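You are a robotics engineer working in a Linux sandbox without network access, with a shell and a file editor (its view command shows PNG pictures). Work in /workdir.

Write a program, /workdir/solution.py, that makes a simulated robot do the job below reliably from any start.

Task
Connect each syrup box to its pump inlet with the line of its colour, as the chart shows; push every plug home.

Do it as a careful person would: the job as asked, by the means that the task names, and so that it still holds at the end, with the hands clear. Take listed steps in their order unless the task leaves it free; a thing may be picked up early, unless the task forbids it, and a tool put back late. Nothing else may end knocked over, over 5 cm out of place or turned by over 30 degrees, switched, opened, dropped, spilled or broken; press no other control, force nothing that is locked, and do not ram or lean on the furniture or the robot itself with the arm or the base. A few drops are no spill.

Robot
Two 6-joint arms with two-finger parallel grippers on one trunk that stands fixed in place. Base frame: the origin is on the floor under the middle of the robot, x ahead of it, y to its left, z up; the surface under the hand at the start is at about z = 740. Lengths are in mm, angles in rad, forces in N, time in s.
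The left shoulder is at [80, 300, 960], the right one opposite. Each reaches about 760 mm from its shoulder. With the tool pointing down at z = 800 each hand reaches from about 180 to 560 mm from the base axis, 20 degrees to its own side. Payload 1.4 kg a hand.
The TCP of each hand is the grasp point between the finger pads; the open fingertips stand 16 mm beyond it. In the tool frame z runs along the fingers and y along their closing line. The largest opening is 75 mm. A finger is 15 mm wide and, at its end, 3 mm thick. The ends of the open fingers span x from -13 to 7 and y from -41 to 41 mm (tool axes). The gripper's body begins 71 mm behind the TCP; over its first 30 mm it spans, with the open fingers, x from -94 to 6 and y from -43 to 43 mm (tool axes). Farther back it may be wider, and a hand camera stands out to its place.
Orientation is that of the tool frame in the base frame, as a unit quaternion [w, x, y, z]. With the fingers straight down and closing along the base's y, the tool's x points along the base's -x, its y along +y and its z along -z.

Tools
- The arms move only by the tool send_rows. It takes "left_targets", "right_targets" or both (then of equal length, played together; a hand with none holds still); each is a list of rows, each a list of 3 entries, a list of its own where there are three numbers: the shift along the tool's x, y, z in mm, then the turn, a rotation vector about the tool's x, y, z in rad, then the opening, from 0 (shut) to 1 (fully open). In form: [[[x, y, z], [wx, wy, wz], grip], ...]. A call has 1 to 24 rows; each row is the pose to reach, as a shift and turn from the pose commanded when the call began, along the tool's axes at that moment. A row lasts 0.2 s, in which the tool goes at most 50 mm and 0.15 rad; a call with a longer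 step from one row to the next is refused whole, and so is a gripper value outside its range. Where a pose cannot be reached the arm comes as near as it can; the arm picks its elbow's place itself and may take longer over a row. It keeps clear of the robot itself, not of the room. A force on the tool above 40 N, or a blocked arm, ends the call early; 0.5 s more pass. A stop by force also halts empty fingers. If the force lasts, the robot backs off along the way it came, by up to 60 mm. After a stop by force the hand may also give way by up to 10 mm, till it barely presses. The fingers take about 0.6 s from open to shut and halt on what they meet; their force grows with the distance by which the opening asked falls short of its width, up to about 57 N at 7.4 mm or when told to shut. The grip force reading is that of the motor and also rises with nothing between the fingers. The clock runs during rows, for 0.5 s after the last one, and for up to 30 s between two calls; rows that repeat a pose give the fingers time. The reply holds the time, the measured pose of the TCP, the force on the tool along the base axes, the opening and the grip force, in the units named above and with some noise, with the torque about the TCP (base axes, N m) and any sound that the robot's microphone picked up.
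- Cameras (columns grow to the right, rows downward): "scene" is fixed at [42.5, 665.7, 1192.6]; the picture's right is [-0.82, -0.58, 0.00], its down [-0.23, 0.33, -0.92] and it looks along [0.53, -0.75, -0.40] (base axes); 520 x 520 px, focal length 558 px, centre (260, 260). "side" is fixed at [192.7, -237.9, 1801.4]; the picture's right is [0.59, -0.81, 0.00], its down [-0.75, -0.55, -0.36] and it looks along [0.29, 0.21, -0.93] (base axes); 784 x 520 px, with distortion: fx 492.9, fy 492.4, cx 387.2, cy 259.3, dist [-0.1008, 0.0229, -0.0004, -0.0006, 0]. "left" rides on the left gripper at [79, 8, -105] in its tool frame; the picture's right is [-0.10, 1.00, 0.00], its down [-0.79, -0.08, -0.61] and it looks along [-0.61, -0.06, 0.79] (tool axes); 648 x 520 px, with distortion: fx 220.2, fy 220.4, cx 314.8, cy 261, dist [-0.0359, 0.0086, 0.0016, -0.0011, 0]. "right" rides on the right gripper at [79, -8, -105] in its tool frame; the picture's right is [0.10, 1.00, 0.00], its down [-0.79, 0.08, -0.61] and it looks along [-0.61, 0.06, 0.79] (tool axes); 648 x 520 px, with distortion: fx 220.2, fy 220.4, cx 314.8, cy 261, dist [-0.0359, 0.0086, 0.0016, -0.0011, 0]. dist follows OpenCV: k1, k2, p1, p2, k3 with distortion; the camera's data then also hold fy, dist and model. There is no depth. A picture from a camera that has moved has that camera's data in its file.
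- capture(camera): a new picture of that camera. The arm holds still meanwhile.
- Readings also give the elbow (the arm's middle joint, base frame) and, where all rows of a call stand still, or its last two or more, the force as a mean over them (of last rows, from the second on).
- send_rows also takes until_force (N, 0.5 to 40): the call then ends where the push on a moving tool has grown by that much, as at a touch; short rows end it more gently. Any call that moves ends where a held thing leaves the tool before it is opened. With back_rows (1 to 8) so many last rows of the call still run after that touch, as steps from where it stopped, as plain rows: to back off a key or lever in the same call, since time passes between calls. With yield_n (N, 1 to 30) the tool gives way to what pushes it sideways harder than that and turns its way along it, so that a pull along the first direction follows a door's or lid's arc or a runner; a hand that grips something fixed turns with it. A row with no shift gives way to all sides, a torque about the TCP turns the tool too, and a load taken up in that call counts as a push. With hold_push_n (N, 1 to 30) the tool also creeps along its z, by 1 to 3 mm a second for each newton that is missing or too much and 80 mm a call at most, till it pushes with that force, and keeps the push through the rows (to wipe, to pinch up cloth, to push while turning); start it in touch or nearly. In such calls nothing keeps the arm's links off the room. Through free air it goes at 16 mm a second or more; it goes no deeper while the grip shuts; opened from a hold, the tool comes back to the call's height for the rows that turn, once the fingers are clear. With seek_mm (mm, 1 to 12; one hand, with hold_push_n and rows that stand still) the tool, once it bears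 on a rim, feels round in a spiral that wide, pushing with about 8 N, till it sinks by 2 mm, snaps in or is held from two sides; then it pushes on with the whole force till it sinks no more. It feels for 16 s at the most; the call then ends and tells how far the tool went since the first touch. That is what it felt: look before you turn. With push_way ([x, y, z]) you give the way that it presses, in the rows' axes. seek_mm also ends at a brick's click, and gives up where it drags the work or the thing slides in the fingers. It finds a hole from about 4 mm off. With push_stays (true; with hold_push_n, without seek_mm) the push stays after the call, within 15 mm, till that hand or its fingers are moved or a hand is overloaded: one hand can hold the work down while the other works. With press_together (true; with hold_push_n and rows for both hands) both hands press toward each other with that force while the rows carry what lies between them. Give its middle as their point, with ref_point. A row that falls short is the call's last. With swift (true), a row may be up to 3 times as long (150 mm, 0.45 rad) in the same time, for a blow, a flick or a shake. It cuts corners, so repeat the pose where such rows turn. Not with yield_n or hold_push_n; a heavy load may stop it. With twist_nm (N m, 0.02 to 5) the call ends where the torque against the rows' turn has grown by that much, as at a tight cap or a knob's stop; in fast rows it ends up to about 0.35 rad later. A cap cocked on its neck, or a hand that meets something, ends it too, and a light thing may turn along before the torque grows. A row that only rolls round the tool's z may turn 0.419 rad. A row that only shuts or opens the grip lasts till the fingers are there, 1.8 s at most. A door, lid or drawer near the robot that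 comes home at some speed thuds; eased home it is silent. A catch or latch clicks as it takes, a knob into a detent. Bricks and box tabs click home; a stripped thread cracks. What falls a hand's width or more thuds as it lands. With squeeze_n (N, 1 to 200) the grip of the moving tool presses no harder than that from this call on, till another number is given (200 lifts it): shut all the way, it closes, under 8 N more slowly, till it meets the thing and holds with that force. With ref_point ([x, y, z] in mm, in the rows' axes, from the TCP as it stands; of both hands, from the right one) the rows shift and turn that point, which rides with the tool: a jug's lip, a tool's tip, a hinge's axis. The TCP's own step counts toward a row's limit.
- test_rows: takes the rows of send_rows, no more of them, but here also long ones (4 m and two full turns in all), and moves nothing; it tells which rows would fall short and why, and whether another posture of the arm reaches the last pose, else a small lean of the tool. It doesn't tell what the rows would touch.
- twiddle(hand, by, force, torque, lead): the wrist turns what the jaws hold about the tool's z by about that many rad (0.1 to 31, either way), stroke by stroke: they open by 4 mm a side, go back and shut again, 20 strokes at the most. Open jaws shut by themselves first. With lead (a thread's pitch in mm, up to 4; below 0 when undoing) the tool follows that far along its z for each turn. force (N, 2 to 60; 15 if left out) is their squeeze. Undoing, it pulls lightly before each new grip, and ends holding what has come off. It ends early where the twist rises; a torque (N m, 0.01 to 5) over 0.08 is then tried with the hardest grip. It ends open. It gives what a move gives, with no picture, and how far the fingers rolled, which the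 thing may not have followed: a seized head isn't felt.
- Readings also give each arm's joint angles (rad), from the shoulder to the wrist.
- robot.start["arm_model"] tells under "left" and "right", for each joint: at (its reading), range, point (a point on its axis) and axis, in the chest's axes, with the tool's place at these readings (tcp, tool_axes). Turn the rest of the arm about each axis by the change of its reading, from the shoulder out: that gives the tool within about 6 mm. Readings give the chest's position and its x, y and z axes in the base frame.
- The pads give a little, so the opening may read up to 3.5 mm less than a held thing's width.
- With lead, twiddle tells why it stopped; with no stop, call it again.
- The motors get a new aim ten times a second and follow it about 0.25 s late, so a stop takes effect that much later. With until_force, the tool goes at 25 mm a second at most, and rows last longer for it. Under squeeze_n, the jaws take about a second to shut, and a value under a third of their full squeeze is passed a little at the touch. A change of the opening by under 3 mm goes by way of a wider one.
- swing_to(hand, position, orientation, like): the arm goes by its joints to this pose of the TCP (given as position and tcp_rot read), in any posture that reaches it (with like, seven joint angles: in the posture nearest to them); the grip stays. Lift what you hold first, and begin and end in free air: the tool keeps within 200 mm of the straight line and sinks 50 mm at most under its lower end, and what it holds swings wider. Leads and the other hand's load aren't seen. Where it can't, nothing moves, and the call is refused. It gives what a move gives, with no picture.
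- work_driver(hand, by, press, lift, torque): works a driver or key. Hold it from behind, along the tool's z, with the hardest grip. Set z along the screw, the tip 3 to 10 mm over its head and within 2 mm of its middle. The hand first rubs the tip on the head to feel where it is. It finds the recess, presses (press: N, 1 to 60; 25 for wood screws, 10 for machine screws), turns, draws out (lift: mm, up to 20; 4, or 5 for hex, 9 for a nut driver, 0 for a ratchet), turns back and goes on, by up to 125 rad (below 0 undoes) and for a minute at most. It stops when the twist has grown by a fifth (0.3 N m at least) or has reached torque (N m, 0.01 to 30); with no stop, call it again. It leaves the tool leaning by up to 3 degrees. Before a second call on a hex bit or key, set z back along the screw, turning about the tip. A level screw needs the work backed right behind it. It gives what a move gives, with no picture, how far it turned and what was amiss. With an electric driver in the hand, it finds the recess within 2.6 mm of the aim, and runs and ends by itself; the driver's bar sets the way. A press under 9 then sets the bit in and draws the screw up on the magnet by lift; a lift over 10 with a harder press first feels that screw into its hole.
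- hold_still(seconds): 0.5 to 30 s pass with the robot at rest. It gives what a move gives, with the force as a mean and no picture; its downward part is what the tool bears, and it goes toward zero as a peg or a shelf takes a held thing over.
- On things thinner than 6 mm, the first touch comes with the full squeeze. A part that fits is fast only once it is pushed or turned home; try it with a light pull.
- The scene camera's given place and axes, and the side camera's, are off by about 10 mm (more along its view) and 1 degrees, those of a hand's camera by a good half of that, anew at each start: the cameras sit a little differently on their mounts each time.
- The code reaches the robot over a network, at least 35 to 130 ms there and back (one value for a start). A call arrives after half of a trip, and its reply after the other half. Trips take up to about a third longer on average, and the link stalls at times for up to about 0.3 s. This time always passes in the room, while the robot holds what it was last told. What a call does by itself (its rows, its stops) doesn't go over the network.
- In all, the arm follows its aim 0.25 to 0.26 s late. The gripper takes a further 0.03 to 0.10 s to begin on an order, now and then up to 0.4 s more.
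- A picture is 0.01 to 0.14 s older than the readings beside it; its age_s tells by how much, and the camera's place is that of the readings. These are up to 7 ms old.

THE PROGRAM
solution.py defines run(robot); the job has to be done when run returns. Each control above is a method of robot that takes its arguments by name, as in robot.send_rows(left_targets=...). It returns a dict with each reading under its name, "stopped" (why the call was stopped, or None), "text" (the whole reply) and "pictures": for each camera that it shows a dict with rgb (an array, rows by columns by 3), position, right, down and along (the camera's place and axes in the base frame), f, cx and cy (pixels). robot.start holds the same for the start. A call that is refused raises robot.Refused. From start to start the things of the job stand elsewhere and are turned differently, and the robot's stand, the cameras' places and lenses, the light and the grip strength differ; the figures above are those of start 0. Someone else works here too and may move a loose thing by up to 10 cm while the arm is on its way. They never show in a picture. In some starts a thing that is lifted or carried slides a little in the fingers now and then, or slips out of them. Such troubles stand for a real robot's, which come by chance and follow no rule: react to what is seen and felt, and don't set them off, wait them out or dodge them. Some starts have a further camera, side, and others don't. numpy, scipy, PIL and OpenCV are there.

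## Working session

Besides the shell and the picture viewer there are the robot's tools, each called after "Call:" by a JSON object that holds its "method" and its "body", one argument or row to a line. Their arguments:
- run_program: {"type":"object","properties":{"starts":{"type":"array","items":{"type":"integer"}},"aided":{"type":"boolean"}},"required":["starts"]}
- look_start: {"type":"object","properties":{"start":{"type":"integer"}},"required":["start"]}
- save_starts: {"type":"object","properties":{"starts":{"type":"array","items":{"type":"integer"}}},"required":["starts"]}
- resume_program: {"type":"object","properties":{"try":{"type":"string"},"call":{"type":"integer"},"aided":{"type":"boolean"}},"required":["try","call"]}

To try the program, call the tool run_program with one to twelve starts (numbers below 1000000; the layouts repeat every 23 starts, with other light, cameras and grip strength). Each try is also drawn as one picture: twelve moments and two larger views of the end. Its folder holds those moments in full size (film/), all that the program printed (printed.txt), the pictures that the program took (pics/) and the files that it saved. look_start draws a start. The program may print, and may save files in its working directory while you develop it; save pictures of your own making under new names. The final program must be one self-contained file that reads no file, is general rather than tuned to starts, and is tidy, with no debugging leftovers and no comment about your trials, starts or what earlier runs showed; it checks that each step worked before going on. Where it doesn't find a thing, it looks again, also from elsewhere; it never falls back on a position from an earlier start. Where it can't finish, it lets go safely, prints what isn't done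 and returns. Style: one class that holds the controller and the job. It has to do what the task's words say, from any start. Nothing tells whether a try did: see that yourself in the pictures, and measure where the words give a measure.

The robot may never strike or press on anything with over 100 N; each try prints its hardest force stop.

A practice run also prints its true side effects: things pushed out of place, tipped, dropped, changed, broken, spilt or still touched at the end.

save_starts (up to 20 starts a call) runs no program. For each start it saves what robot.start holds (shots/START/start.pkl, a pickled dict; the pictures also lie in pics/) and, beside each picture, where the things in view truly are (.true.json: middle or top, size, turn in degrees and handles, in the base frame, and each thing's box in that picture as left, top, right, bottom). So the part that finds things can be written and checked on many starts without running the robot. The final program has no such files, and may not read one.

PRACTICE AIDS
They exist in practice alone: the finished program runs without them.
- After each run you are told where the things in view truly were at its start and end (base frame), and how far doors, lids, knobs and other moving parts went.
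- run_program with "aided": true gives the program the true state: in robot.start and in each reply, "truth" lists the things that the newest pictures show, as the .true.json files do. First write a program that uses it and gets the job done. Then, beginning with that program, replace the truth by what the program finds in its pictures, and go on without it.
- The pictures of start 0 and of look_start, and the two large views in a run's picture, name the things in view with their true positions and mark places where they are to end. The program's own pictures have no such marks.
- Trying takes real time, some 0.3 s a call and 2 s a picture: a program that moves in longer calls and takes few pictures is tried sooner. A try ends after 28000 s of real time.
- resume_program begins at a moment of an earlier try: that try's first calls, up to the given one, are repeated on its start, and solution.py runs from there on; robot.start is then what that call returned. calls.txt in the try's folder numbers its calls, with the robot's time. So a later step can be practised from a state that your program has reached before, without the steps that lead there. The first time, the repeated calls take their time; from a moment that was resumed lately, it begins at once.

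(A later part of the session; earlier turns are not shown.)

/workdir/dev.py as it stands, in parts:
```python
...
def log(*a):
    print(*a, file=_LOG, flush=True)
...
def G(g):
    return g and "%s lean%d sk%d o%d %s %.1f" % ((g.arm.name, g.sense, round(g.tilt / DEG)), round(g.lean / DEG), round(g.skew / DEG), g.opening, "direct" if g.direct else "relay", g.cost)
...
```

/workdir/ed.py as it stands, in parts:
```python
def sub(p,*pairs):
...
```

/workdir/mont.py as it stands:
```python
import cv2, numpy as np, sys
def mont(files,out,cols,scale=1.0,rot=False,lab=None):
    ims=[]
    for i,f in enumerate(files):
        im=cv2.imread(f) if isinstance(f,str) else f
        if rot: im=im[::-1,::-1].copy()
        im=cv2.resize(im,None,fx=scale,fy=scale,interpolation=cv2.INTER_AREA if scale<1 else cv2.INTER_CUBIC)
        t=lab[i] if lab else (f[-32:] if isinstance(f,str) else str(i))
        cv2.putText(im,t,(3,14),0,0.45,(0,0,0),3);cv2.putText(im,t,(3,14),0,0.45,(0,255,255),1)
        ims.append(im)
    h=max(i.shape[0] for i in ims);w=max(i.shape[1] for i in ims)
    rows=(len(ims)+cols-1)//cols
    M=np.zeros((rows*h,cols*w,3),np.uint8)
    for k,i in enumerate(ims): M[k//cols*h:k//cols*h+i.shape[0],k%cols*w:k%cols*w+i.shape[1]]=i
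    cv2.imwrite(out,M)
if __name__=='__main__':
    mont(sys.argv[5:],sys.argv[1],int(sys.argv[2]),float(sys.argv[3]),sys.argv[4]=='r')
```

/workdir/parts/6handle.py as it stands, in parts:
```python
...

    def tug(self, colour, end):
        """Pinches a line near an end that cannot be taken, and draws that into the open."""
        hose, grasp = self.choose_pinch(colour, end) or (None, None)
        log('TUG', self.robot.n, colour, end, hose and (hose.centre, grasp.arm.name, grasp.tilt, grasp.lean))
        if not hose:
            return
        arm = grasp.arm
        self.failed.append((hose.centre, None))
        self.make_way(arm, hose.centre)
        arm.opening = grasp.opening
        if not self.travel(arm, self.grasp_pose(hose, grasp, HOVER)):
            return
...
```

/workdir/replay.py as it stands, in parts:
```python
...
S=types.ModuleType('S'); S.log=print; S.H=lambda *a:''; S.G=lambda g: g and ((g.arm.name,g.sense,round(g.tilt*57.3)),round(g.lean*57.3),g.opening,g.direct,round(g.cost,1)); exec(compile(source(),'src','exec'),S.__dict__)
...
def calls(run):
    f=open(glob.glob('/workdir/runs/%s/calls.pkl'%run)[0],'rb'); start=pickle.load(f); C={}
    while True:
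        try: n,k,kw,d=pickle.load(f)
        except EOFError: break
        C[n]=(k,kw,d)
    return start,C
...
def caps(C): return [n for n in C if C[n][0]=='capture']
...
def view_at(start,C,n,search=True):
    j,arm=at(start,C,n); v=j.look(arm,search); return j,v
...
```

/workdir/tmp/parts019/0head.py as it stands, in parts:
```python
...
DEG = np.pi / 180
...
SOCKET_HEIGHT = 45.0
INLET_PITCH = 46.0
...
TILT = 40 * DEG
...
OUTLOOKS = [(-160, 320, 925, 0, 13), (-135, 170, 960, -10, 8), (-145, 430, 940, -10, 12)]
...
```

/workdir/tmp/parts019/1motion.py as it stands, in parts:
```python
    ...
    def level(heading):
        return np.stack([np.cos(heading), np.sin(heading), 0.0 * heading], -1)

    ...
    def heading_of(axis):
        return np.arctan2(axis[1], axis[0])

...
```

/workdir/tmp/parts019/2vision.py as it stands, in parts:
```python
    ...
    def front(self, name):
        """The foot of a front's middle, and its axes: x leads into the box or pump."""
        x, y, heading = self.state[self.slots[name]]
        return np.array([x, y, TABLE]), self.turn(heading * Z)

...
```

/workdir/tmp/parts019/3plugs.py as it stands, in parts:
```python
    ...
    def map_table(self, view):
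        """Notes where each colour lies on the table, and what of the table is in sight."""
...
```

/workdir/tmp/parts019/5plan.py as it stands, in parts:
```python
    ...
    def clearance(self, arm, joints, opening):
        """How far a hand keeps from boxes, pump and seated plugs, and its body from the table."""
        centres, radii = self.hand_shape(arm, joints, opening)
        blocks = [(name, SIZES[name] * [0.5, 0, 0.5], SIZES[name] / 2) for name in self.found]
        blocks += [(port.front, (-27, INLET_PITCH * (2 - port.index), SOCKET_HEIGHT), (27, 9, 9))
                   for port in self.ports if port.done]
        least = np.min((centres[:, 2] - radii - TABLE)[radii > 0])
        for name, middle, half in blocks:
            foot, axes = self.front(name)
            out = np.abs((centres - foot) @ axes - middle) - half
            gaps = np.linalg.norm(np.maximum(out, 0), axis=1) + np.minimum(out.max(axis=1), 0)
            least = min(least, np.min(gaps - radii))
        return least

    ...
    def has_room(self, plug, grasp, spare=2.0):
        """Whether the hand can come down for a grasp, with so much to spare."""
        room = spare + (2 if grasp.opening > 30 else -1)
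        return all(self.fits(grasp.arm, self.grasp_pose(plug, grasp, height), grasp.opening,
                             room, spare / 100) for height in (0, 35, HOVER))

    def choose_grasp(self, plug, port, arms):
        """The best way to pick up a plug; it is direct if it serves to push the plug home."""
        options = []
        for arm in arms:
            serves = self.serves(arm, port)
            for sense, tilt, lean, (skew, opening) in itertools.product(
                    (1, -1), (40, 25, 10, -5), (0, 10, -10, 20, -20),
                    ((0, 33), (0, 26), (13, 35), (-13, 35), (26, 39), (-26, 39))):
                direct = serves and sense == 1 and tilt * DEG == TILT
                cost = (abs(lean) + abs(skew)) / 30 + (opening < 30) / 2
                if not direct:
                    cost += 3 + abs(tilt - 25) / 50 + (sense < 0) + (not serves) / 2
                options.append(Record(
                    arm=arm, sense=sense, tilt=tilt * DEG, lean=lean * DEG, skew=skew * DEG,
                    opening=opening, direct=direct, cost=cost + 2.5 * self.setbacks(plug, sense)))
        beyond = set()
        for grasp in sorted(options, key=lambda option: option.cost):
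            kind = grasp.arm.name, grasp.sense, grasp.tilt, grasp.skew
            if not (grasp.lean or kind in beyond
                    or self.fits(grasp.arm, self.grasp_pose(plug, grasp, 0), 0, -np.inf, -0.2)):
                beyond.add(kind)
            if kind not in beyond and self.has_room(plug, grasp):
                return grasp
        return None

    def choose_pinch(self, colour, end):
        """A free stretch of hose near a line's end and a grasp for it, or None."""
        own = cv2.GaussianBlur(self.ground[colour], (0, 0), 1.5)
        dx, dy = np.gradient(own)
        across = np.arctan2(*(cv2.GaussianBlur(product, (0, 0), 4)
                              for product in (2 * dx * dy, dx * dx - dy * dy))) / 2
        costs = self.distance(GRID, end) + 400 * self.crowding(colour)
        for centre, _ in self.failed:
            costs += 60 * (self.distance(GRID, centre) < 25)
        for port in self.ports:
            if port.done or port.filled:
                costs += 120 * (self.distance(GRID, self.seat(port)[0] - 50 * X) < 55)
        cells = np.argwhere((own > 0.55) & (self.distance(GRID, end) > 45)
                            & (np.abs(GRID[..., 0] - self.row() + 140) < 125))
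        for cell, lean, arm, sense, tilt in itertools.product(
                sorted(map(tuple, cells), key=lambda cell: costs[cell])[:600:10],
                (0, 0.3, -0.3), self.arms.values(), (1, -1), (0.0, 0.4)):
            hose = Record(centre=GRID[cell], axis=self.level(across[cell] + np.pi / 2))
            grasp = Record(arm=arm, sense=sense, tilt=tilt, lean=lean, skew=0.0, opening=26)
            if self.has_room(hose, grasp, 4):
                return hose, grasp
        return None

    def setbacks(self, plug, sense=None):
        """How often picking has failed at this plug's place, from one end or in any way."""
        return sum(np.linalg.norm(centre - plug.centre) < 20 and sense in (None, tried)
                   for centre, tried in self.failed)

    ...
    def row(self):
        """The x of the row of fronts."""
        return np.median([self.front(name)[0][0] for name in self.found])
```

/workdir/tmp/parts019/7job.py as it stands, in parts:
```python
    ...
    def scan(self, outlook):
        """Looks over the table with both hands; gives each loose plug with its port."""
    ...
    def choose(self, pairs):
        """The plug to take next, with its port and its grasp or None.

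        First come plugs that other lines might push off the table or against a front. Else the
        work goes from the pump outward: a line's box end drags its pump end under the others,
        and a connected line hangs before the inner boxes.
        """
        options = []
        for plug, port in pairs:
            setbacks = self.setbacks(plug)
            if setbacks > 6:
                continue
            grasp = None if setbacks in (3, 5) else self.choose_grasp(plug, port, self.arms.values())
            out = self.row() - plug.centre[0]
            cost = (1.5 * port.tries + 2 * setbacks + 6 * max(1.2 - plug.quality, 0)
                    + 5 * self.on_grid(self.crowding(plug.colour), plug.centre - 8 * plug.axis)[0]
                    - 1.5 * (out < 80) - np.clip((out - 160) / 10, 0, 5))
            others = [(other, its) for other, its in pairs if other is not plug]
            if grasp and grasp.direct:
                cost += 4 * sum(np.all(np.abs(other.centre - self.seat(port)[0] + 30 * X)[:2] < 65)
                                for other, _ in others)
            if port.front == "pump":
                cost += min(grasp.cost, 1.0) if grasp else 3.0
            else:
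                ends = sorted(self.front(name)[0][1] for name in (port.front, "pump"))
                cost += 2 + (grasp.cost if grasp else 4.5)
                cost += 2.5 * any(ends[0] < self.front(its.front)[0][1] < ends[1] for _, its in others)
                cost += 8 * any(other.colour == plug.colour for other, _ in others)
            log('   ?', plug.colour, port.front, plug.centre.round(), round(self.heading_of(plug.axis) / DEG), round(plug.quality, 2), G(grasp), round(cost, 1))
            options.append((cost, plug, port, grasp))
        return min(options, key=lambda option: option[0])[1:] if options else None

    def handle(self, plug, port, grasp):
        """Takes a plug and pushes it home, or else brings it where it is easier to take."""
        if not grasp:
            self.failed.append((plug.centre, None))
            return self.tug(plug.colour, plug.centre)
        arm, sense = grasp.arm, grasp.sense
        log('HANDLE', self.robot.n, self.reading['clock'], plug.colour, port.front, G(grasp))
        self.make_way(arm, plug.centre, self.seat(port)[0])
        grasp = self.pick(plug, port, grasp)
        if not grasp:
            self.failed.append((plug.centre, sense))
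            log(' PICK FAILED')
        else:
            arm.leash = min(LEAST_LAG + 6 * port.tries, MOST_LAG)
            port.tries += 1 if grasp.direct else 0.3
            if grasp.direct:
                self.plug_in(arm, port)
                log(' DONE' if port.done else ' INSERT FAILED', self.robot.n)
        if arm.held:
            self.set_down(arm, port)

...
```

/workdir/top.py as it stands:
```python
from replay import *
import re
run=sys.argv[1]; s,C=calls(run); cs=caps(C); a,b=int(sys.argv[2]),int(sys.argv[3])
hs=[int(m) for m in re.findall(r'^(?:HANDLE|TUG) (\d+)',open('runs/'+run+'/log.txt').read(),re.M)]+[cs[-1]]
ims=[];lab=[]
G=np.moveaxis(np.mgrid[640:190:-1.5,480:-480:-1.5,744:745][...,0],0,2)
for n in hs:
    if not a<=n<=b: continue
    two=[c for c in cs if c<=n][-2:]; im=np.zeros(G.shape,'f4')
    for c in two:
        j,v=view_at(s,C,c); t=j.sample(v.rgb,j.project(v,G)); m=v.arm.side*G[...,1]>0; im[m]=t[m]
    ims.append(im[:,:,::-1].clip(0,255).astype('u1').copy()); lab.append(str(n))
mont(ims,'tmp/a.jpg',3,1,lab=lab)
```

```bash
cd /workdir && cat > t_near.py <<'EOF'
from replay import *
import time
def state(run,n):
    st,C=calls(run); two=[k for k in caps(C) if k<=n][-2:]
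    vs={}
    for k in two:
        jj,v=view_at(st,C,k); jj.map_table(v); vs[v.arm.name]=v
    j=jj; j.ground={}
    for v in vs.values(): v.arm=j.arms[v.arm.name]
    j.look_from=lambda arm,*a: vs[arm.name]
    return j,j.scan(S.OUTLOOKS[0])
if __name__=='__main__':
  for n in map(int,sys.argv[2:]):
    j,pairs=state(sys.argv[1],n); j.failed=[]
    print(n,'pump',j.state[j.slots['pump']],[(p.colour,p.front[:1]) for p in j.ports if not p.done])
    t=time.time(); c=j.choose(pairs); print('->',c[0].colour,c[1].front,'%.1fs'%(time.time()-t))
EOF
python3 t_near.py 019_start64 30 85 130 170 210 260 300 345 381 396 475; grep -n "HANDLE" runs/019_start64/log.txt | head -12; python3 top.py 019_start64 0 400
```

```text
30 pump [477.43  -0.98  -0.03] [('red', 'r'), ('red', 'p'), ('yellow', 'y'), ('yellow', 'p'), ('blue', 'b'), ('blue', 'p'), ('orange', 'o'), ('orange', 'p'), ('green', 'g'), ('green', 'p')]
   ? red pump [ 367. -431.  749.] -87 1.48 (('right', 1, 40), 0, 33, True, 0.0) 0.0
   ? red red [348. 174. 749.] 96 1.43 (('left', 1, 40), 10, 39, True, 1.2) 21.7
   ? yellow pump [ 415. -415.  749.] -91 1.38 (('right', 1, 40), 10, 33, True, 0.3) -1.2
   ? yellow yellow [452. 193. 749.] 80 1.24 (('left', 1, 40), -20, 35, True, 1.1) 9.6
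   ? blue blue [ 253. -372.  749.] -92 1.43 (('right', 1, 40), 0, 33, True, 0.0) 9.0
   ? blue pump [284. 235. 749.] 88 1.37 (('left', 1, 40), 10, 35, True, 0.8) -2.4
   ? orange pump [420. 347. 749.] 86 1.43 (('left', 1, 40), -10, 33, True, 0.3) -1.2
   ? orange orange [ 413. -259.  749.] -77 1.36 (('right', 1, 40), 10, 33, True, 0.3) 11.4
   ? green green [ 316. -333.  749.] -96 1.43 (('right', 1, 40), 0, 33, True, 0.0) 20.5
   ? green pump [377. 270. 749.] 83 1.29 (('left', 1, 40), 0, 33, True, 0.0) 0.0
-> blue pump 0.2s
85 pump [479.39   1.02  -0.03] [('red', 'r'), ('red', 'p'), ('yellow', 'y'), ('yellow', 'p'), ('blue', 'b'), ('blue', 'p'), ('orange', 'o'), ('orange', 'p'), ('green', 'g'), ('green', 'p')]
   ? red pump [ 368. -429.  749.] -87 1.5 (('right', 1, 40), 0, 33, True, 0.0) 0.0
   ? red red [346. 169. 749.] 96 1.37 (('left', 1, 40), 10, 39, True, 1.2) 21.7
   ? yellow pump [ 416. -413.  749.] -91 1.36 (('right', 1, 40), 10, 33, True, 0.3) -1.2
   ? yellow yellow [448. 186. 749.] 88 1.33 (('left', 1, 40), -10, 35, True, 0.8) 13.3
   ? blue blue [ 252. -366.  749.] -88 1.48 (('right', 1, 40), 0, 33, True, 0.0) 9.0
   ? blue pump [282. 221. 749.] 60 1.29 (('left', 1, 40), 0, 33, True, 0.0) -2.0
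   ? orange orange [ 414. -257.  749.] -77 1.34 (('right', 1, 40), 10, 33, True, 0.3) 11.4
   ? orange pump [421. 339. 749.] 84 1.34 (('left', 1, 40), -10, 33, True, 0.3) -1.2
   ? green green [ 316. -331.  749.] -96 1.42 (('right', 1, 40), 0, 33, True, 0.0) 20.5
   ? green pump [377. 264. 749.] 81 1.3 (('left', 1, 40), 0, 33, True, 0.0) 0.0
-> blue pump 0.2s
130 pump [479.35   1.31  -0.03] [('red', 'r'), ('red', 'p'), ('yellow', 'y'), ('yellow', 'p'), ('blue', 'b'), ('orange', 'o'), ('orange', 'p'), ('green', 'g'), ('green', 'p')]
   ? red pump [ 368. -429.  749.] -87 1.5 (('right', 1, 40), 0, 33, True, 0.0) 0.0
   ? yellow pump [ 416. -413.  749.] -91 1.45 (('right', 1, 40), 10, 33, True, 0.3) -1.2
   ? yellow yellow [446. 185. 749.] 82 1.21 (('left', 1, 40), -10, 35, True, 0.8) 9.3
   ? blue blue [ 251. -366.  749.] -87 1.43 (('right', 1, 40), 0, 33, True, 0.0) 1.0
   ? orange pump [422. 339. 748.] 83 1.29 (('left', 1, 40), -10, 33, True, 0.3) -1.2
   ? orange orange [ 414. -257.  749.] -76 1.36 (('right', 1, 40), 10, 33, True, 0.3) 11.4
   ? green green [ 316. -331.  749.] -96 1.45 (('right', 1, 40), 0, 33, True, 0.0) 12.5
-> orange pump 0.2s
12:HANDLE 30 47.2 blue pump ('left', 1, 40) lean10 sk-13 o35 direct 0.8
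52:HANDLE 85 126.9 blue pump ('left', 1, 40) lean0 sk0 o33 direct 0.0
84:HANDLE 123 182.2 orange pump ('left', 1, 40) lean-10 sk0 o33 direct 0.3
109:HANDLE 157 233.5 blue blue ('right', 1, 40) lean0 sk0 o33 direct 0.0
136:HANDLE 193 285.4 yellow pump ('right', 1, 40) lean10 sk0 o33 direct 0.3
161:HANDLE 231 345.8 red pump ('right', 1, 40) lean0 sk0 o33 direct 0.0
184:HANDLE 269 408.3 green pump ('left', 1, 40) lean0 sk0 o33 direct 0.0
205:HANDLE 304 465.1 orange orange ('right', 1, 40) lean10 sk26 o39 direct 1.2
231:HANDLE 345 523.5 green green ('right', 1, 40) lean0 sk0 o33 direct 0.0
263:HANDLE 410 635.0 red red ('right', 1, 25) lean0 sk0 o33 relay 3.5
270:HANDLE 429 673.4 red red ('left', 1, 40) lean0 sk-26 o39 direct 0.9
330:HANDLE 594 971.1 yellow yellow ('left', -1, 40) lean20 sk0 o26 relay 5.5Traceback (most recent call last):
  File "/workdir/t_near.py", line 14, in <module>
    j,pairs=state(sys.argv[1],n); j.failed=[]
            ~~~~~^^^^^^^^^^^^^^^
  File "/workdir/t_near.py", line 11, in state
    return j,j.scan(S.OUTLOOKS[0])
             ~~~~~~^^^^^^^^^^^^^^^
  File "src", line 1532, in scan
  File "/workdir/t_near.py", line 10, in <lambda>
    j.look_from=lambda arm,*a: vs[arm.name]
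                               ~~^^^^^^^^^^
KeyError: 'left'
```

View /workdir/tmp/a.jpg

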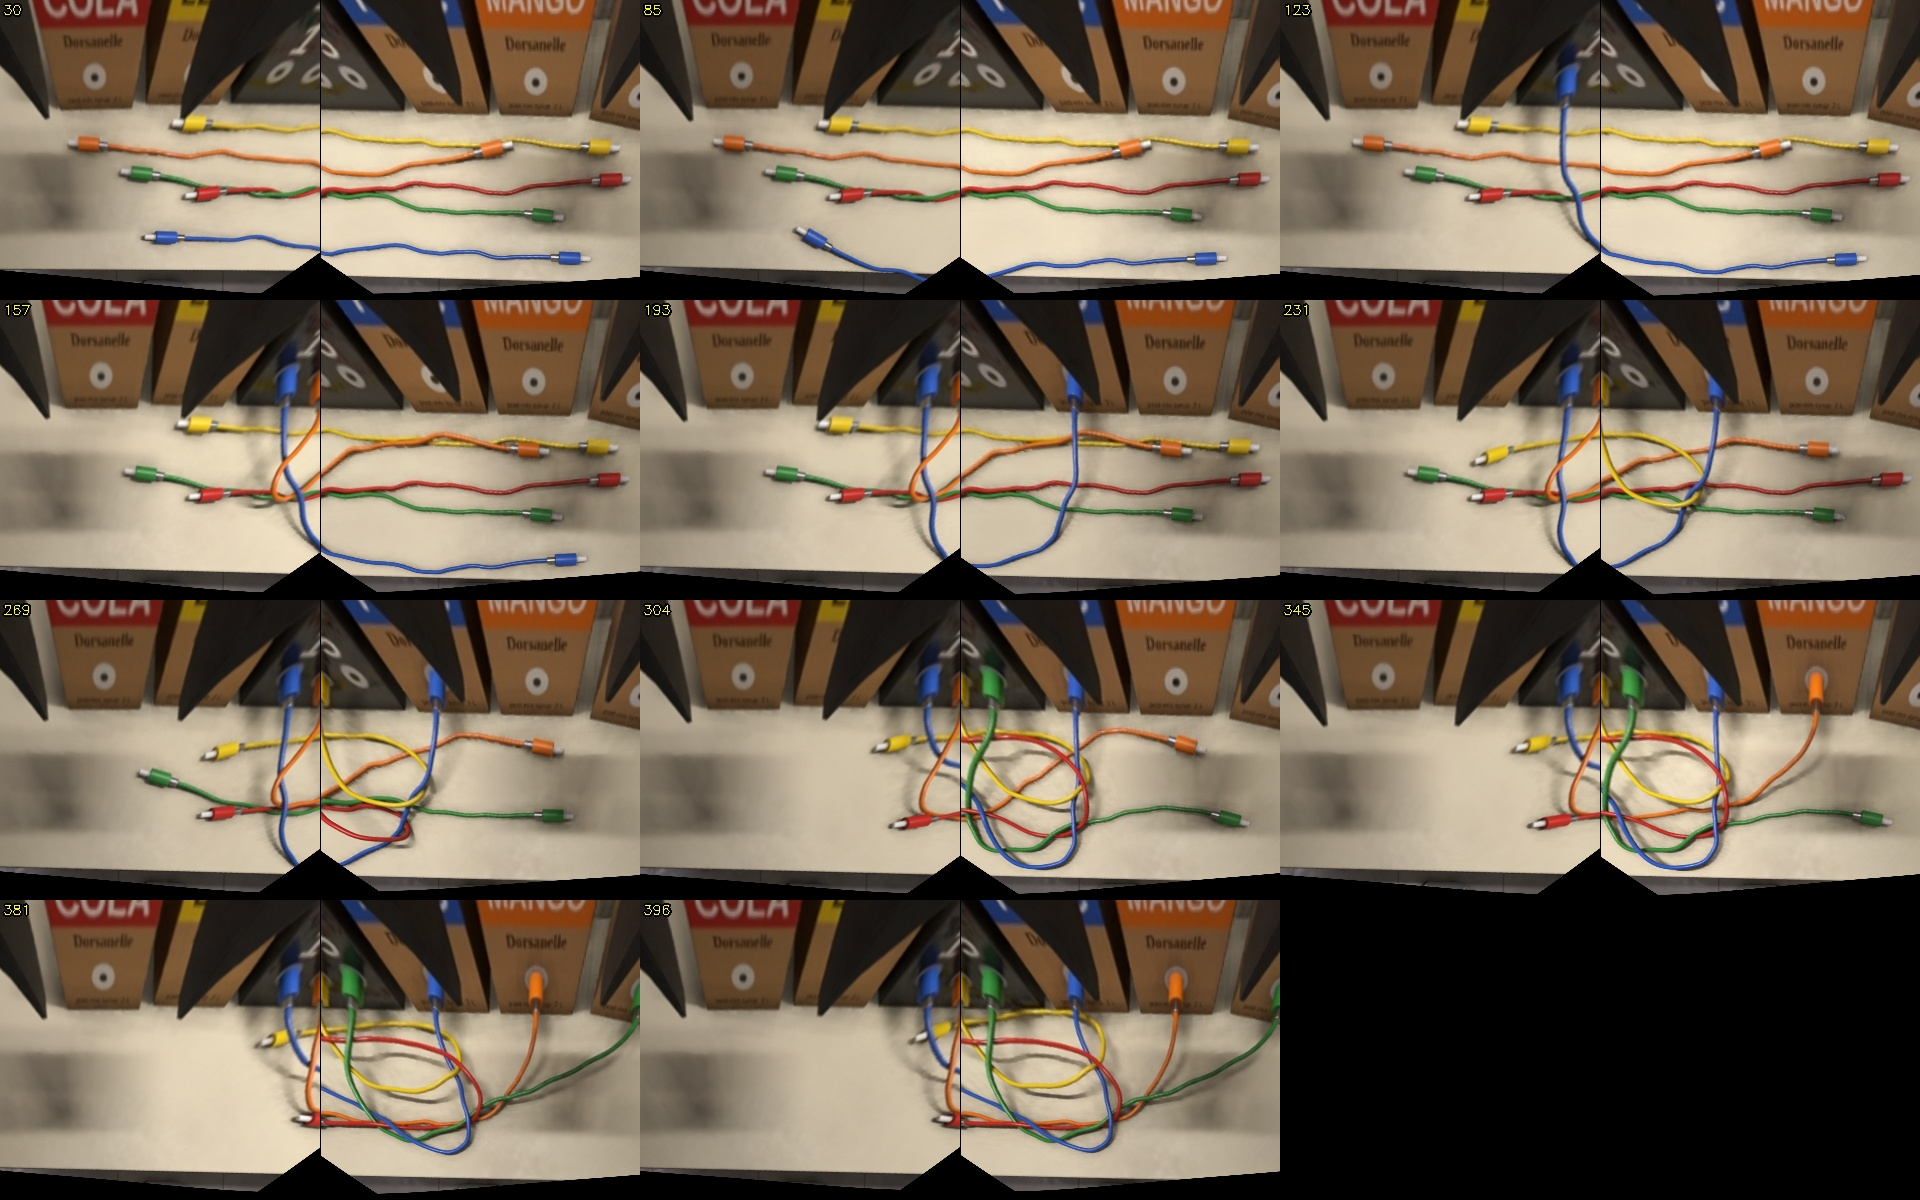

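```bash
cd /workdir && cat > /tmp/p.py <<'EOF'
from ed import sub
sub('5plan.py',
 "(port.front, (-27, INLET_PITCH * (2 - port.index), SOCKET_HEIGHT), (27, 9, 9))",
 "(port.front, (-22, INLET_PITCH * (2 - port.index), SOCKET_HEIGHT), (22, 9, 9))",
 "(1, -1), (40, 25, 10, -5), (0, 10, -10, 20, -20),",
 "(1, -1), (40, 25, 10, -5), (0, 10, -10, 20, -20, 30, -30),",
 "direct = serves and sense == 1 and tilt * DEG == TILT",
 "direct = serves and sense == 1 and tilt * DEG == TILT and abs(lean) < 30",
 "cost += 3 + abs(tilt - 25) / 50 + (sense < 0) + (not serves) / 2",
 "cost += 3 + abs(tilt - 25) / 50 + (sense < 0) + abs(lean) // 30 + (not serves) / 2")
sub('7job.py',
 ('        First come plugs that other','        options = []'),
'''        First come plugs that other lines might push off the table or against a front, or drag
        under the plugs in the pump. Else the work goes from the pump outward: a line's box end
        drags its pump end under the others, and a connected line hangs before the inner boxes.
        """
''',
 "                    - 1.5 * (out < 80) - np.clip((out - 160) / 10, 0, 5))",
 "                    - 1.5 * (out < 80))\n            at_edge = np.clip((out - 160) / 50, 0, 1)",
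 "                cost += min(grasp.cost, 1.0) if grasp else 3.0",
 "                cost += (min(grasp.cost, 1.0) if grasp else 3.0) - 5 * at_edge",
 "                cost += 2 + (grasp.cost if grasp else 4.5)\n",
 "                cost += 2 + (grasp.cost if grasp else 4.5) - 1.5 * at_edge - 4 * (out > 235)\n",
 "                cost += 8 * any(other.colour == plug.colour for other, _ in others)\n",
 '''                if any(other.colour == plug.colour for other, _ in others):
                    cost += 8
                elif grasp:
                    cost -= np.clip((220 - abs(plug.centre[1] - self.front("pump")[0][1])) / 15, 0, 6)
''')
EOF
python3 /tmp/p.py; python3 t_near.py 019_start64 157 193 231 269 304 345 381 396 475 489
```

```text
157 pump [479.33   1.28  -0.03] [('red', 'r'), ('red', 'p'), ('yellow', 'y'), ('yellow', 'p'), ('blue', 'b'), ('orange', 'o'), ('green', 'g'), ('green', 'p')]
   ? red pump [ 368. -429.  749.] -87 1.47 (('right', 1, 40), 0, 33, True, 0.0) 0.0
   ? red red [346. 169. 749.] 96 1.34 (('left', 1, 40), 10, 39, True, 1.2) 17.7
   ? yellow pump [ 415. -412.  749.] -91 1.42 (('right', 1, 40), 10, 33, True, 0.3) -1.2
   ? yellow yellow [448. 187. 749.] 87 1.32 (('left', 1, 40), -20, 35, True, 1.1) 13.6
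   ? blue blue [ 251. -366.  749.] -88 1.45 (('right', 1, 40), 0, 33, True, 0.0) 0.5
   ? orange orange [ 412. -313.  749.] -94 1.37 (('right', 1, 40), 10, 35, True, 0.8) 3.9
   ? green green [ 316. -331.  749.] -96 1.44 (('right', 1, 40), 0, 33, True, 0.0) 20.5
   ? green pump [377. 264. 749.] 82 1.31 (('left', 1, 40), 0, 33, True, 0.0) 0.0
-> yellow pump 0.2s
193 pump [479.16   0.19  -0.03] [('red', 'r'), ('red', 'p'), ('yellow', 'y'), ('yellow', 'p'), ('orange', 'o'), ('green', 'g'), ('green', 'p')]
   ? red pump [ 368. -430.  749.] -87 1.49 (('right', 1, 40), 0, 33, True, 0.0) 0.0
   ? red red [346. 168. 749.] 96 1.4 (('left', 1, 40), 10, 39, True, 1.2) 17.7
   ? yellow pump [ 416. -414.  749.] -91 1.43 (('right', 1, 40), 10, 33, True, 0.3) -1.2
   ? yellow yellow [448. 185. 749.] 87 1.35 (('left', 1, 40), -20, 35, True, 1.1) 13.6
   ? orange orange [ 413. -316.  749.] -97 1.42 (('right', 1, 40), 10, 35, True, 0.8) 1.3
   ? green green [ 316. -332.  749.] -96 1.45 (('right', 1, 40), 0, 33, True, 0.0) 20.5
   ? green pump [377. 263. 749.] 82 1.35 (('left', 1, 40), 0, 33, True, 0.0) 0.0
-> yellow pump 0.2s
231 pump [478.99  -1.84  -0.03] [('red', 'r'), ('red', 'p'), ('yellow', 'y'), ('orange', 'o'), ('green', 'g'), ('green', 'p')]
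   ? red pump [ 368. -432.  749.] -87 1.49 (('right', 1, 40), 0, 33, True, 0.0) 0.0
   ? red red [345. 166. 749.] 95 1.33 (('left', 1, 40), 10, 39, True, 1.2) 17.7
   ? yellow yellow [403. 163. 749.] 109 1.36 (('left', 1, 25), 0, 39, False, 3.9) 0.7
   ? orange orange [ 412. -326.  749.] -94 1.41 (('right', 1, 40), 10, 35, True, 0.8) 1.3
   ? green green [ 316. -334.  749.] -96 1.44 (('right', 1, 40), 0, 33, True, 0.0) 16.5
   ? green pump [376. 261. 749.] 82 1.36 (('left', 1, 40), 0, 33, True, 0.0) 0.0
-> red pump 0.2s
269 pump [478.93  -2.47  -0.03] [('red', 'r'), ('yellow', 'y'), ('orange', 'o'), ('green', 'g'), ('green', 'p')]
   ? red red [319. 153. 749.] 98 1.34 (('right', 1, 25), 0, 33, False, 3.5) 3.9
   ? yellow yellow [409. 148. 749.] 107 1.34 (('left', 1, 25), 0, 39, False, 3.9) -0.3
   ? orange orange [ 415. -334.  749.] -101 1.43 (('right', 1, 40), 20, 35, True, 1.1) 1.6
   ? green green [ 315. -348.  749.] -91 1.48 (('right', 1, 40), 0, 33, True, 0.0) 12.5
   ? green pump [371. 243. 749.] 72 1.32 (('left', 1, 40), 0, 33, True, 0.0) 0.0
-> yellow yellow 0.2s
304 pump [478.92  -2.01  -0.02] [('red', 'r'), ('yellow', 'y'), ('orange', 'o'), ('green', 'g')]
   ? red red [306.  73. 749.] 100 1.4 (('right', 1, 25), 0, 33, False, 3.5) 2.1
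   ? yellow yellow [420. 102. 749.] 102 1.22 (('left', 1, -5), -20, 35, False, 4.7) -0.8
   ? orange orange [ 418. -339.  749.] -107 1.43 (('right', 1, 40), 10, 39, True, 1.2) 1.7
   ? green green [ 311. -401.  749.] -105 1.47 (('right', 1, 40), 0, 33, True, 0.0) 4.3
-> yellow yellow 0.5s
345 pump [478.91  -1.43  -0.02] [('red', 'r'), ('yellow', 'y'), ('green', 'g')]
   ? red red [307.  74. 749.] 100 1.43 (('right', 1, 25), 0, 33, False, 3.5) 2.0
   ? yellow yellow [420. 102. 749.] 104 1.24 (('left', -1, 40), 0, 35, False, 4.7) -0.8
   ? green green [ 311. -404.  749.] -102 1.45 (('right', 1, 40), 0, 33, True, 0.0) 1.8
-> yellow yellow 0.4s
381 pump [479.02  -1.27  -0.02] [('red', 'r'), ('yellow', 'y')]
   ? red red [308.  10. 749.] 81 1.36 (('right', 1, 25), 0, 33, False, 3.5) 2.3
   ? yellow yellow [429.  65. 749.] 101 1.1 (('left', -1, 40), 20, 39, False, 5.8) 1.2
-> yellow yellow 1.0s
396 pump [478.98  -1.18  -0.02] [('red', 'r'), ('yellow', 'y')]
   ? red red [307.   9. 749.] 80 1.36 (('right', 1, 25), 0, 33, False, 3.5) 2.2
   ? yellow yellow [437.  45. 749.] 107 1.22 None 7.1
-> red red 1.5s
475 pump [478.61  -1.27  -0.02] [('yellow', 'y')]
   ? yellow yellow [437.  45. 749.] 105 1.26 None 7.0
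-> yellow yellow 1.5s
489 pump [478.61  -1.08  -0.02] [('yellow', 'y')]
   ? yellow yellow [434.  45. 749.] 107 1.27 (('left', -1, 10), 30, 26, False, 6.8) 3.4
-> yellow yellow 1.3s
```

```bash
cd /workdir && cat > /tmp/p.py <<'EOF'
from ed import sub
sub('7job.py',"np.clip((220 - abs(","np.clip((235 - abs(",
 "            return self.tug(plug.colour, plug.centre)",
 """            return self.tug(plug.colour, plug.centre, self.choose_nip(plug))""")
sub('5plan.py',
 "    def choose_pinch(self, colour, end):",
'''    def choose_nip(self, plug):
        """A place and a grasp to pinch a plug close to a front corner to corner, or None."""
        if self.setbacks(plug) > 2 or self.row() - plug.centre[0] > 85:
            return None
        for lean, skew, tilt, arm, sense in itertools.product(
                (0, 0.3, -0.3), (0.8, -0.8, 1.0, -1.0), (TILT, 0.4), self.arms.values(), (1, -1)):
            axis = self.level(self.heading_of(plug.axis) + skew)
            place = Record(centre=plug.centre + 8 * tilt / TILT * sense * axis, axis=axis)
            grasp = Record(arm=arm, sense=sense, tilt=tilt, lean=lean, skew=0.0,
                           opening=58 * abs(skew))
            if self.has_room(place, grasp, 0):
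                return place, grasp
        return None

    def choose_pinch(self, colour, end):''')
sub('6handle.py',
 ("    def tug(self, colour, end):","        log('TUG'"),
'''    def tug(self, colour, end, pinch=None):
        """Pinches a line at or near an end that cannot be taken, and draws that into the open."""
        hose, grasp = pinch or self.choose_pinch(colour, end) or (None, None)
''')
EOF
python3 /tmp/p.py; cat > t_nip.py <<'EOF'
from t_near import *
import re
S.log=lambda *a:None
for run in sorted(glob.glob('runs/01[6-9]*')):
    last=None
    for l in open(run+'/log.txt'):
        if l.startswith('TUG'):
            t=l.split(); n=int(t[1])
            try: j,pairs=state(run[5:],n)
            except Exception as e: print(run,n,repr(e)); continue
            j.failed=[]
            for plug,port in pairs:
                if plug.colour==t[2] and (last is None or np.linalg.norm(last-plug.centre)>4):
                    last=plug.centre
                    g=j.choose_grasp(plug,port,j.arms.values()); nip=j.choose_nip(plug)
                    print(run[5:],n,t[2],'out',round(j.row()-plug.centre[0]),'y',round(plug.centre[1]-j.front('pump')[0][1]),'h',round(j.heading_of(plug.axis)*57.3),'q%.2f'%plug.quality,S.G(g),'|',nip and (nip[1].arm.name,nip[1].sense,round(nip[1].tilt,1),nip[1].lean,round(j.heading_of(nip[0].axis*nip[1].sense)*57.3)))
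EOF
python3 t_nip.py
```

```text
016_start11 264 yellow out 25 y 289 h 83 q1.40 None | None
016_start11 351 yellow out -1 y -149 h 15 q1.03 None | None
016_start11 548 blue out 70 y 110 h -162 q1.17 (('left', -1, 25), 0, 33, False, 4.0) | ('left', -1, 0.7, 0, 64)
016_start11 548 blue out 74 y -5 h 15 q1.13 (('right', 1, 40), 0, 33, True, 0.0) | ('right', 1, 0.7, 0, 61)
016_start11 555 yellow out -6 y -159 h 11 q1.09 None | None
016_start11 665 orange out -20 y -394 h 10 q1.06 None | None
016_start11 665 orange out -212 y -432 h -71 q1.06 None | None
016_start13 510 yellow out 106 y 235 h 110 q1.36 (('left', 1, -5), 0, 33, False, 3.6) | None
016_start17 547 red out 164 y -198 h -94 q1.44 (('left', 1, 40), 0, 33, True, 0.0) | None
016_start22 444 orange out 98 y -388 h -82 q1.40 (('right', 1, 40), 0, 33, True, 0.0) | None
016_start22 558 green out 176 y -300 h -39 q1.44 (('right', 1, 40), 0, 33, True, 0.0) | None
016_start23 508 green out 195 y 61 h 101 q1.05 (('right', 1, 40), 0, 33, True, 0.0) | None
016_start27 312 yellow out 55 y 139 h 66 q1.37 (('left', 1, 40), -10, 35, True, 0.8) | ('left', 1, 0.7, 0, 20)
016_start27 471 red out 169 y 47 h 124 q0.84 (('right', 1, 25), 0, 33, False, 3.5) | None
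016_start33 385 yellow out 26 y 283 h 69 q1.42 None | None
018_start40 234 yellow out 23 y 276 h 78 q1.30 None | None
019_start35 346 yellow out 25 y 217 h 68 q1.37 (('left', 1, 40), -30, 26, False, 5.8) | None
019_start64 381 yellow out 48 y 66 h 101 q1.10 (('left', -1, 40), 20, 39, False, 5.8) | None
019_start64 396 yellow out 39 y 46 h 107 q1.22 None | None
019_start64 535 yellow out 3 y -113 h -84 q0.84 None | None
019_start64 551 yellow out 5 y -123 h -81 q0.81 None | None
019_start64 575 yellow out 36 y 21 h 95 q0.84 None | None
019_start64 609 yellow out 4 y -119 h -83 q0.89 None | None
019_start64 644 yellow out 42 y 46 h 109 q1.29 (('left', -1, 10), 30, 26, False, 6.8) | None
019_start64 671 yellow out 36 y 17 h 97 q0.89 (('left', -1, 40), 10, 26, False, 5.1) | None
019_start64 687 yellow out 5 y -116 h -81 q0.83 None | None
019_start64 702 yellow out 32 y 26 h 117 q0.82 (('right', 1, -5), -30, 26, False, 6.6) | None
019_start64 718 yellow out 5 y -115 h -84 q0.87 None | None
019_start64 733 yellow out 36 y 18 h 99 q0.85 (('left', -1, 40), 20, 26, False, 5.5) | None
019_start64 749 yellow out 5 y -118 h -82 q0.87 None | None
019_start64 774 yellow out 33 y 24 h 97 q0.83 None | None
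```

```bash
cd /workdir && cat > /tmp/p.py <<'EOF'
from ed import sub
sub('7job.py',"self.tug(plug.colour, plug.centre, self.choose_nip(plug))","self.tug(plug.colour, plug.centre)")
sub('5plan.py',("    def choose_nip(","    def choose_pinch("),"")
EOF
python3 /tmp/p.py; cp tmp/parts019/6handle.py parts/6handle.py; diff -r parts tmp/parts019; cat parts/3plugs.py parts/4chart.py; cat t_mock.py
```

```text
diff -r parts/5plan.py tmp/parts019/5plan.py
29c29
<         blocks += [(port.front, (-22, INLET_PITCH * (2 - port.index), SOCKET_HEIGHT), (22, 9, 9))
---
>         blocks += [(port.front, (-27, INLET_PITCH * (2 - port.index), SOCKET_HEIGHT), (27, 9, 9))
127c127
<                     (1, -1), (40, 25, 10, -5), (0, 10, -10, 20, -20, 30, -30),
---
>                     (1, -1), (40, 25, 10, -5), (0, 10, -10, 20, -20),
129c129
<                 direct = serves and sense == 1 and tilt * DEG == TILT and abs(lean) < 30
---
>                 direct = serves and sense == 1 and tilt * DEG == TILT
132c132
<                     cost += 3 + abs(tilt - 25) / 50 + (sense < 0) + abs(lean) // 30 + (not serves) / 2
---
>                     cost += 3 + abs(tilt - 25) / 50 + (sense < 0) + (not serves) / 2
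diff -r parts/7job.py tmp/parts019/7job.py
94,96c94,96
<         First come plugs that other lines might push off the table or against a front, or drag
<         under the plugs in the pump. Else the work goes from the pump outward: a line's box end
<         drags its pump end under the others, and a connected line hangs before the inner boxes.
---
>         First come plugs that other lines might push off the table or against a front. Else the
>         work goes from the pump outward: a line's box end drags its pump end under the others,
>         and a connected line hangs before the inner boxes.
107,108c107
<                     - 1.5 * (out < 80))
<             at_edge = np.clip((out - 160) / 50, 0, 1)
---
>                     - 1.5 * (out < 80) - np.clip((out - 160) / 10, 0, 5))
114c113
<                 cost += (min(grasp.cost, 1.0) if grasp else 3.0) - 5 * at_edge
---
>                 cost += min(grasp.cost, 1.0) if grasp else 3.0
117c116
<                 cost += 2 + (grasp.cost if grasp else 4.5) - 1.5 * at_edge - 4 * (out > 235)
---
>                 cost += 2 + (grasp.cost if grasp else 4.5)
119,122c118
<                 if any(other.colour == plug.colour for other, _ in others):
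<                     cost += 8
<                 elif grasp:
<                     cost -= np.clip((235 - abs(plug.centre[1] - self.front("pump")[0][1])) / 15, 0, 6)
---
>                 cost += 8 * any(other.colour == plug.colour for other, _ in others)
    # ------------------------------------------------------------------- plugs

    def barrel_outline(self, view, centre, axis):
        """Points of a barrel's silhouette, with the directions along and out of it."""
        sight = view.eye - centre
        ahead = sight @ axis
        up = self.unit(sight - ahead * axis)
        aside = np.cross(axis, up)
        graze = np.arccos(min(BARREL_RADIUS / max(sight @ up, 1e-6), 1.0))
        angles = (np.arange(40) - 19.5) * np.pi / 20
        spokes = np.outer(np.cos(angles), up) + np.outer(np.sin(angles), aside)
        facing = np.abs(angles) < graze
        rows = []
        for end in (1, -1):
            lid_shown = end * ahead > BARREL_END
            for spoke in spokes[facing != lid_shown]:
                rows.append([end * BARREL_END * axis + BARREL_RADIUS * spoke,
                             np.cross(axis, spoke), spoke + end * axis])
        for side in (1, -1):
            spoke = np.cos(graze) * up + side * np.sin(graze) * aside
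            for along in np.linspace(2 - BARREL_END, BARREL_END - 2, 9):
                rows.append([along * axis + BARREL_RADIUS * spoke, axis, spoke])
        points, along, outward = np.transpose(rows, (1, 0, 2))
        return centre + points, along, outward

    def barrel_shown(self, view, centre, axis, points):
        """Which outline points neither the fingers nor the plug's thin ends cover."""
        position, turn = view.tool
        free = self.in_sight(view, points, view.hand)
        free |= (points - position) @ turn[:, 0] > TIP[0] + 1
        rays = self.unit(points - view.eye)
        toward = np.sign((view.eye - centre) @ axis)
        for along in (17, 21, 25, 29):
            spot = centre + toward * along * axis - view.eye
            free &= np.linalg.norm(np.cross(rays, spot), axis=1) > 6.2
        return free

    def fit_plug(self, view, colour, centre, axis, doubt):
        """Fits a plug's barrel to a picture, from a guess.

        doubt tells how far the guess may be off: along the axis, aside and upward,
        then in heading and in pitch. The result's fit is the share of the outline seen.
        """
        aside = self.unit(np.cross(Z, axis))
        frame = np.array([axis, aside, np.cross(axis, aside)])
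        change, stiffness = np.zeros(5), np.diag(np.array(doubt, float) ** -2)
        plug = Record(colour=colour, centre=centre, axis=axis)
        for reach in (6, 5, 4, 3, 2, 1.5, 1.5):
            points, along, outward = self.barrel_outline(view, plug.centre, plug.axis)
            found, normals, sure = self.find_edges(view, colour, points, along, outward, reach)
            shown = self.barrel_shown(view, plug.centre, plug.axis, points)
            misfit, rates = self.misfit(view, points, found, normals)
            rates = rates @ frame.T
            table = np.c_[rates, rates[:, 1:] * ((points - plug.centre) @ plug.axis)[:, None]]
            table[:, 3:] -= rates[:, :1] * ((points - plug.centre) @ frame[1:].T)
            weighted = table.T * (sure & shown) / (1 + (2 * misfit / reach) ** 2) ** 2 / 0.4 ** 2
            change -= np.linalg.solve(weighted @ table + stiffness,
                                      weighted @ misfit + stiffness @ change)
            plug.centre = centre + change[:3] @ frame
            plug.axis = self.unit(axis + change[3:] @ frame[1:])
        plug.fit = np.sum(sure & shown & (np.abs(misfit) < 0.7)) / max(shown.sum(), 20)
        return plug

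    def plug_at(self, view, port):
        """The best fit of a plug that sticks in a port, home or not."""
        centre, axis = self.seat(port)
        return max((self.fit_plug(view, port.colour, centre - out * axis, axis,
                                  (4, 1.5, 1, 0.04, 0.04)) for out in (2, 10)),
                   key=lambda plug: plug.fit)

    def map_table(self, view):
        """Notes where each colour lies on the table, and what of the table is in sight."""
        solids = []
        for name in self.found:
            foot, axes = self.front(name)
            corners = np.array(list(itertools.product((0, 1), (-0.5, 0.5), (0.19, 1))))
            solids.append(foot + corners * SIZES[name] @ axes.T)
        view.blocked = np.maximum(view.hidden, self.cover(view, solids))
        view.loose = {colour: view.maps[colour] * (1 - view.blocked) for colour in COLOURS}

    def plug_scores(self, view, colour, centres, headings):
        """How like a lying plug the picture is at each centre and heading, up to about 1."""
        axes = self.level(headings)
        sight = self.unit(view.eye - centres.mean(axis=0))
        across = self.unit(np.cross(axes, sight))

        def seen(image, alongs, asides):
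            offsets = (np.reshape(alongs, (-1, 1, 1, 1)) * axes
                       + np.reshape(asides, (-1, 1, 1)) * across)
            return self.sample(image, self.project(view, centres[:, None, None, None] + offsets))

        own = view.loose[colour]
        barrel = seen(own, (-12, -6, 0, 6, 12), (-6, 0, 6)).mean(axis=(1, 2))
        flanks = seen(own, (-12, -4, 4, 12), (-12.5, 12.5)).mean(axis=(1, 2))
        necks = seen(own, (-26, -21, 21, 26), (-8, 8)).mean(axis=(1, 2))
        bare = sum(seen(own, (19 * end, 23 * end, 27 * end), 0).min(axis=(1, 2)) for end in (1, -1))
        hose = seen(own, (-34, -41, -48, -55), (-3, 0, 3)).max(axis=2).mean(axis=1)
        beyond = seen(own, (28, 34, 41, 48), (-3, 0, 3)).max(axis=2).mean(axis=1)
        nozzle, ferrule = (seen(view.maps["grey"], (20 * end, 25 * end), 0).mean(axis=(1, 2))
                           for end in (1, -1))
        return (0.7 * (barrel - flanks) - 0.2 * (necks + bare) + 0.22 * (hose - beyond)
                + 0.08 * np.tanh((nozzle - ferrule) / 40))

    def find_plugs(self, view, colour):
        """The plugs of a colour that lie on the table in a picture."""
        plugs = []
        for centre in self.blobs(view, view.loose[colour], BARREL_RADIUS)[:12]:
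            headings = np.arange(0, 360, 10) * DEG
            for step in (3.0, 1.0):
                centres = centre + step * np.mgrid[-2:3, -2:3, 0:1].reshape(3, -1).T
                scores = self.plug_scores(view, colour, centres, headings)
                i, j = np.unravel_index(scores.argmax(), scores.shape)
                centre, headings = centres[i], headings[j] + np.arange(-8, 9, 2) * DEG
            if scores.max() > 0.45:
                plug = self.fit_plug(view, colour, centre, self.level(headings[4]),
                                     (3, 3, 0.3, 0.06, 0.01))
                plug.quality = scores.max() + plug.fit / 2
                plug.distance = np.linalg.norm(centre - view.eye)
                plugs.append(plug)
        return plugs

    # ------------------------------------------------------------------- chart

    @staticmethod
    def glyph(ink):
        """A digit's ink, set upright and scaled by its moments, as a unit vector."""
        m = cv2.moments(ink)
        size = np.sqrt(m["mu02"] / m["m00"]) / 6
        slant = m["mu11"] / m["mu02"] * size
        warp = np.array([[size, slant, m["m10"] / m["m00"] - 14 * (size + slant)],
                         [0, size, m["m01"] / m["m00"] - 14 * size]])
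        small = cv2.warpAffine(ink, warp, (29, 29), flags=cv2.INTER_LINEAR | cv2.WARP_INVERSE_MAP)
        small = cv2.GaussianBlur(small, (0, 0), 1.2) - cv2.GaussianBlur(small, (0, 0), 4)
        return small.ravel() / np.linalg.norm(small)

    def read_chart(self, view):
        """Adds up how much the digit beside each colour's line looks like 1 to 5."""
        foot, axes = self.front("pump")
        up, aside = np.mgrid[320:-90:-1, 250:-320:-1]
        sheet = np.stack([202 + 0.47 * up, aside, 135 + 0.88 * up], -1)  # it leans back
        pixels = self.project(view, foot + sheet @ axes.T)
        blocked = self.sample(view.blocked, pixels, 1.0) > 0.5
        light = self.sample(view.rgb.max(axis=2), pixels)
        ink = 1 - light / (cv2.morphologyEx(light, cv2.MORPH_CLOSE, np.ones((25, 25))) + 1)
        bold = cv2.morphologyEx(np.uint8((ink > 0.3) | blocked), cv2.MORPH_OPEN, np.ones((3, 3)))
        _, marks, boxes, middles = cv2.connectedComponentsWithStats(bold)
        digits = np.flatnonzero((boxes[:, 3] > 21) & (boxes[:, 3] < 42) & (boxes[:, 2] < 36))
        types = np.array([self.glyph(cv2.polylines(
            np.zeros((90, 90), np.float32), [20 + 2 * np.int32(stroke).reshape(-1, 2)], False, 1, 8))
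            for stroke in DIGITS])
        for row, colour in enumerate(COLOURS):
            _, parts, sizes, _ = cv2.connectedComponentsWithStats(
                np.uint8(self.sample(view.loose[colour], pixels) > 0.5))
            if len(digits) == 0 or len(sizes) < 2 or sizes[1:, 4].max() < 300:
                continue
            spots = np.argwhere(parts == 1 + sizes[1:, 4].argmax())[:, ::-1]
            gaps = middles[digits] - spots[spots[:, 0] > spots[:, 0].max() - 20].mean(axis=0)
            for digit in digits[(np.abs(gaps[:, 1]) < 18) & (gaps[:, 0] > 15) & (gaps[:, 0] < 110)]:
                own = cv2.dilate(np.float32(marks == digit), np.ones((3, 3)))
                likeness = types @ self.glyph(np.float32(own * ink))
                self.chart[row] += likeness - likeness.mean()

    def inlets(self):
        """The index of each colour's inlet, or None while the chart is not read beyond doubt."""
        rows, best = linear_sum_assignment(-self.chart)
        totals = sorted(self.chart[rows, order].sum() for order in itertools.permutations(rows))
        return dict(zip(COLOURS, best)) if totals[-1] - totals[-2] > 0.25 else None

from replay import *
import time
from scipy.spatial.transform import Rotation
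def mock(run,a,b):
    start,C=calls(run); j,vr=view_at(start,C,b); j,arm=at(start,C,a,j); vl=j.look(arm,True); j,_=at(start,C,b,j)
    V={v.arm.name:v for v in (vl,vr)}
    for v in V.values(): j.map_table(v)
    j.ports=[S.Record(colour=c,front=f,index=i,done=False,tries=0,filled=False,missed=0,pushes=0,spots=[]) for c,k in dict(red=2, yellow=3, blue=0, orange=1, green=4).items() for f,i in((c,2),('pump',k))]
    j.ground={}; j.failed=[]; j.chart=np.eye(5)[[2,3,0,1,4]]
    def look(arm,search=False): v=V[arm.name]; v.seen=set(S.FRONTS); return v
    j.look=look; r=j.robot; r.k=0
    def send_rows(**kw):
        h=[k for k in kw if k.endswith('targets')][0][:-8]; arm=j.arms[h]; rows=kw[h+'_targets']; o,A=j.forward(arm,arm.aim)[:2]
        P=np.array([[0,0,0]]+[x[0] for x in rows]); assert np.linalg.norm(np.diff(P,axis=0),axis=1).max()<50
        P,R=o+A@rows[-1][0],A@j.turn(rows[-1][1]); q=j.inverse(arm,(P,R),arm.aim)[0]; r.n+=1
        q=arm.joints if kw.get('hold_push_n') else np.clip(arm.joints,q-arm.lead[1],q-arm.lead[0]); P,R=j.forward(arm,q)[:2]; x,y,z,w=Rotation.from_matrix(R).as_quat()
        if kw.get('hold_push_n'): r.k+=1
        return {'clock':j.reading['clock']+.2*len(rows)+.6,'stopped':None,'text':'','heard':'snap' if kw.get('hold_push_n') and r.k%2==0 else None,h+'_position':P,h+'_tcp_rot':[w,x,y,z],h+'_joint angles':np.insert(q,2,0),h+'_opening':max(16.5,rows[-1][2]*75)}
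    r.send_rows=send_rows; r.swing_to=lambda **kw:{'stopped':None,'text':'','heard':None}; j.measure_hold=lambda *a,**k:None
    return j
if __name__=='__main__':
    for s in [15,3]:
        j=mock('011_start%d'%s,14,24); t=time.time()
        pairs=j.scan(S.OUTLOOKS[0]); c=j.choose(pairs); print('T',time.time()-t); 
        t0=j.touch; j.touch=lambda *a:t0(*a) or True
        S.log=lambda *a: a[0].strip() in('peck','F') or print(*a)
        j.handle(*c); print('T',time.time()-t); j.scan(S.OUTLOOKS[0])
        p,port=pairs[7]; j.handle(p,port,None); print('T',time.time()-t); j.scan(S.OUTLOOKS[1]); j.fish(pairs[0][1],pairs[1:]);j.scan(S.OUTLOOKS[2])
        p,port=pairs[2]; g=j.choose_grasp(p,port,j.arms.values()); g=j.pick(p,port,g); t=time.time(); j.set_down(g.arm,port); print('T',time.time()-t)
        S.SEEN=-1; j.push_home(port); S.SEEN=.36
        for pl in S.FARTHER_OUT+[(495,40,1090,0,60),(445,140,1090,0,60)]: print([j.station(a,*pl) for a in j.arms.values()],end='')
        j.finish()
```

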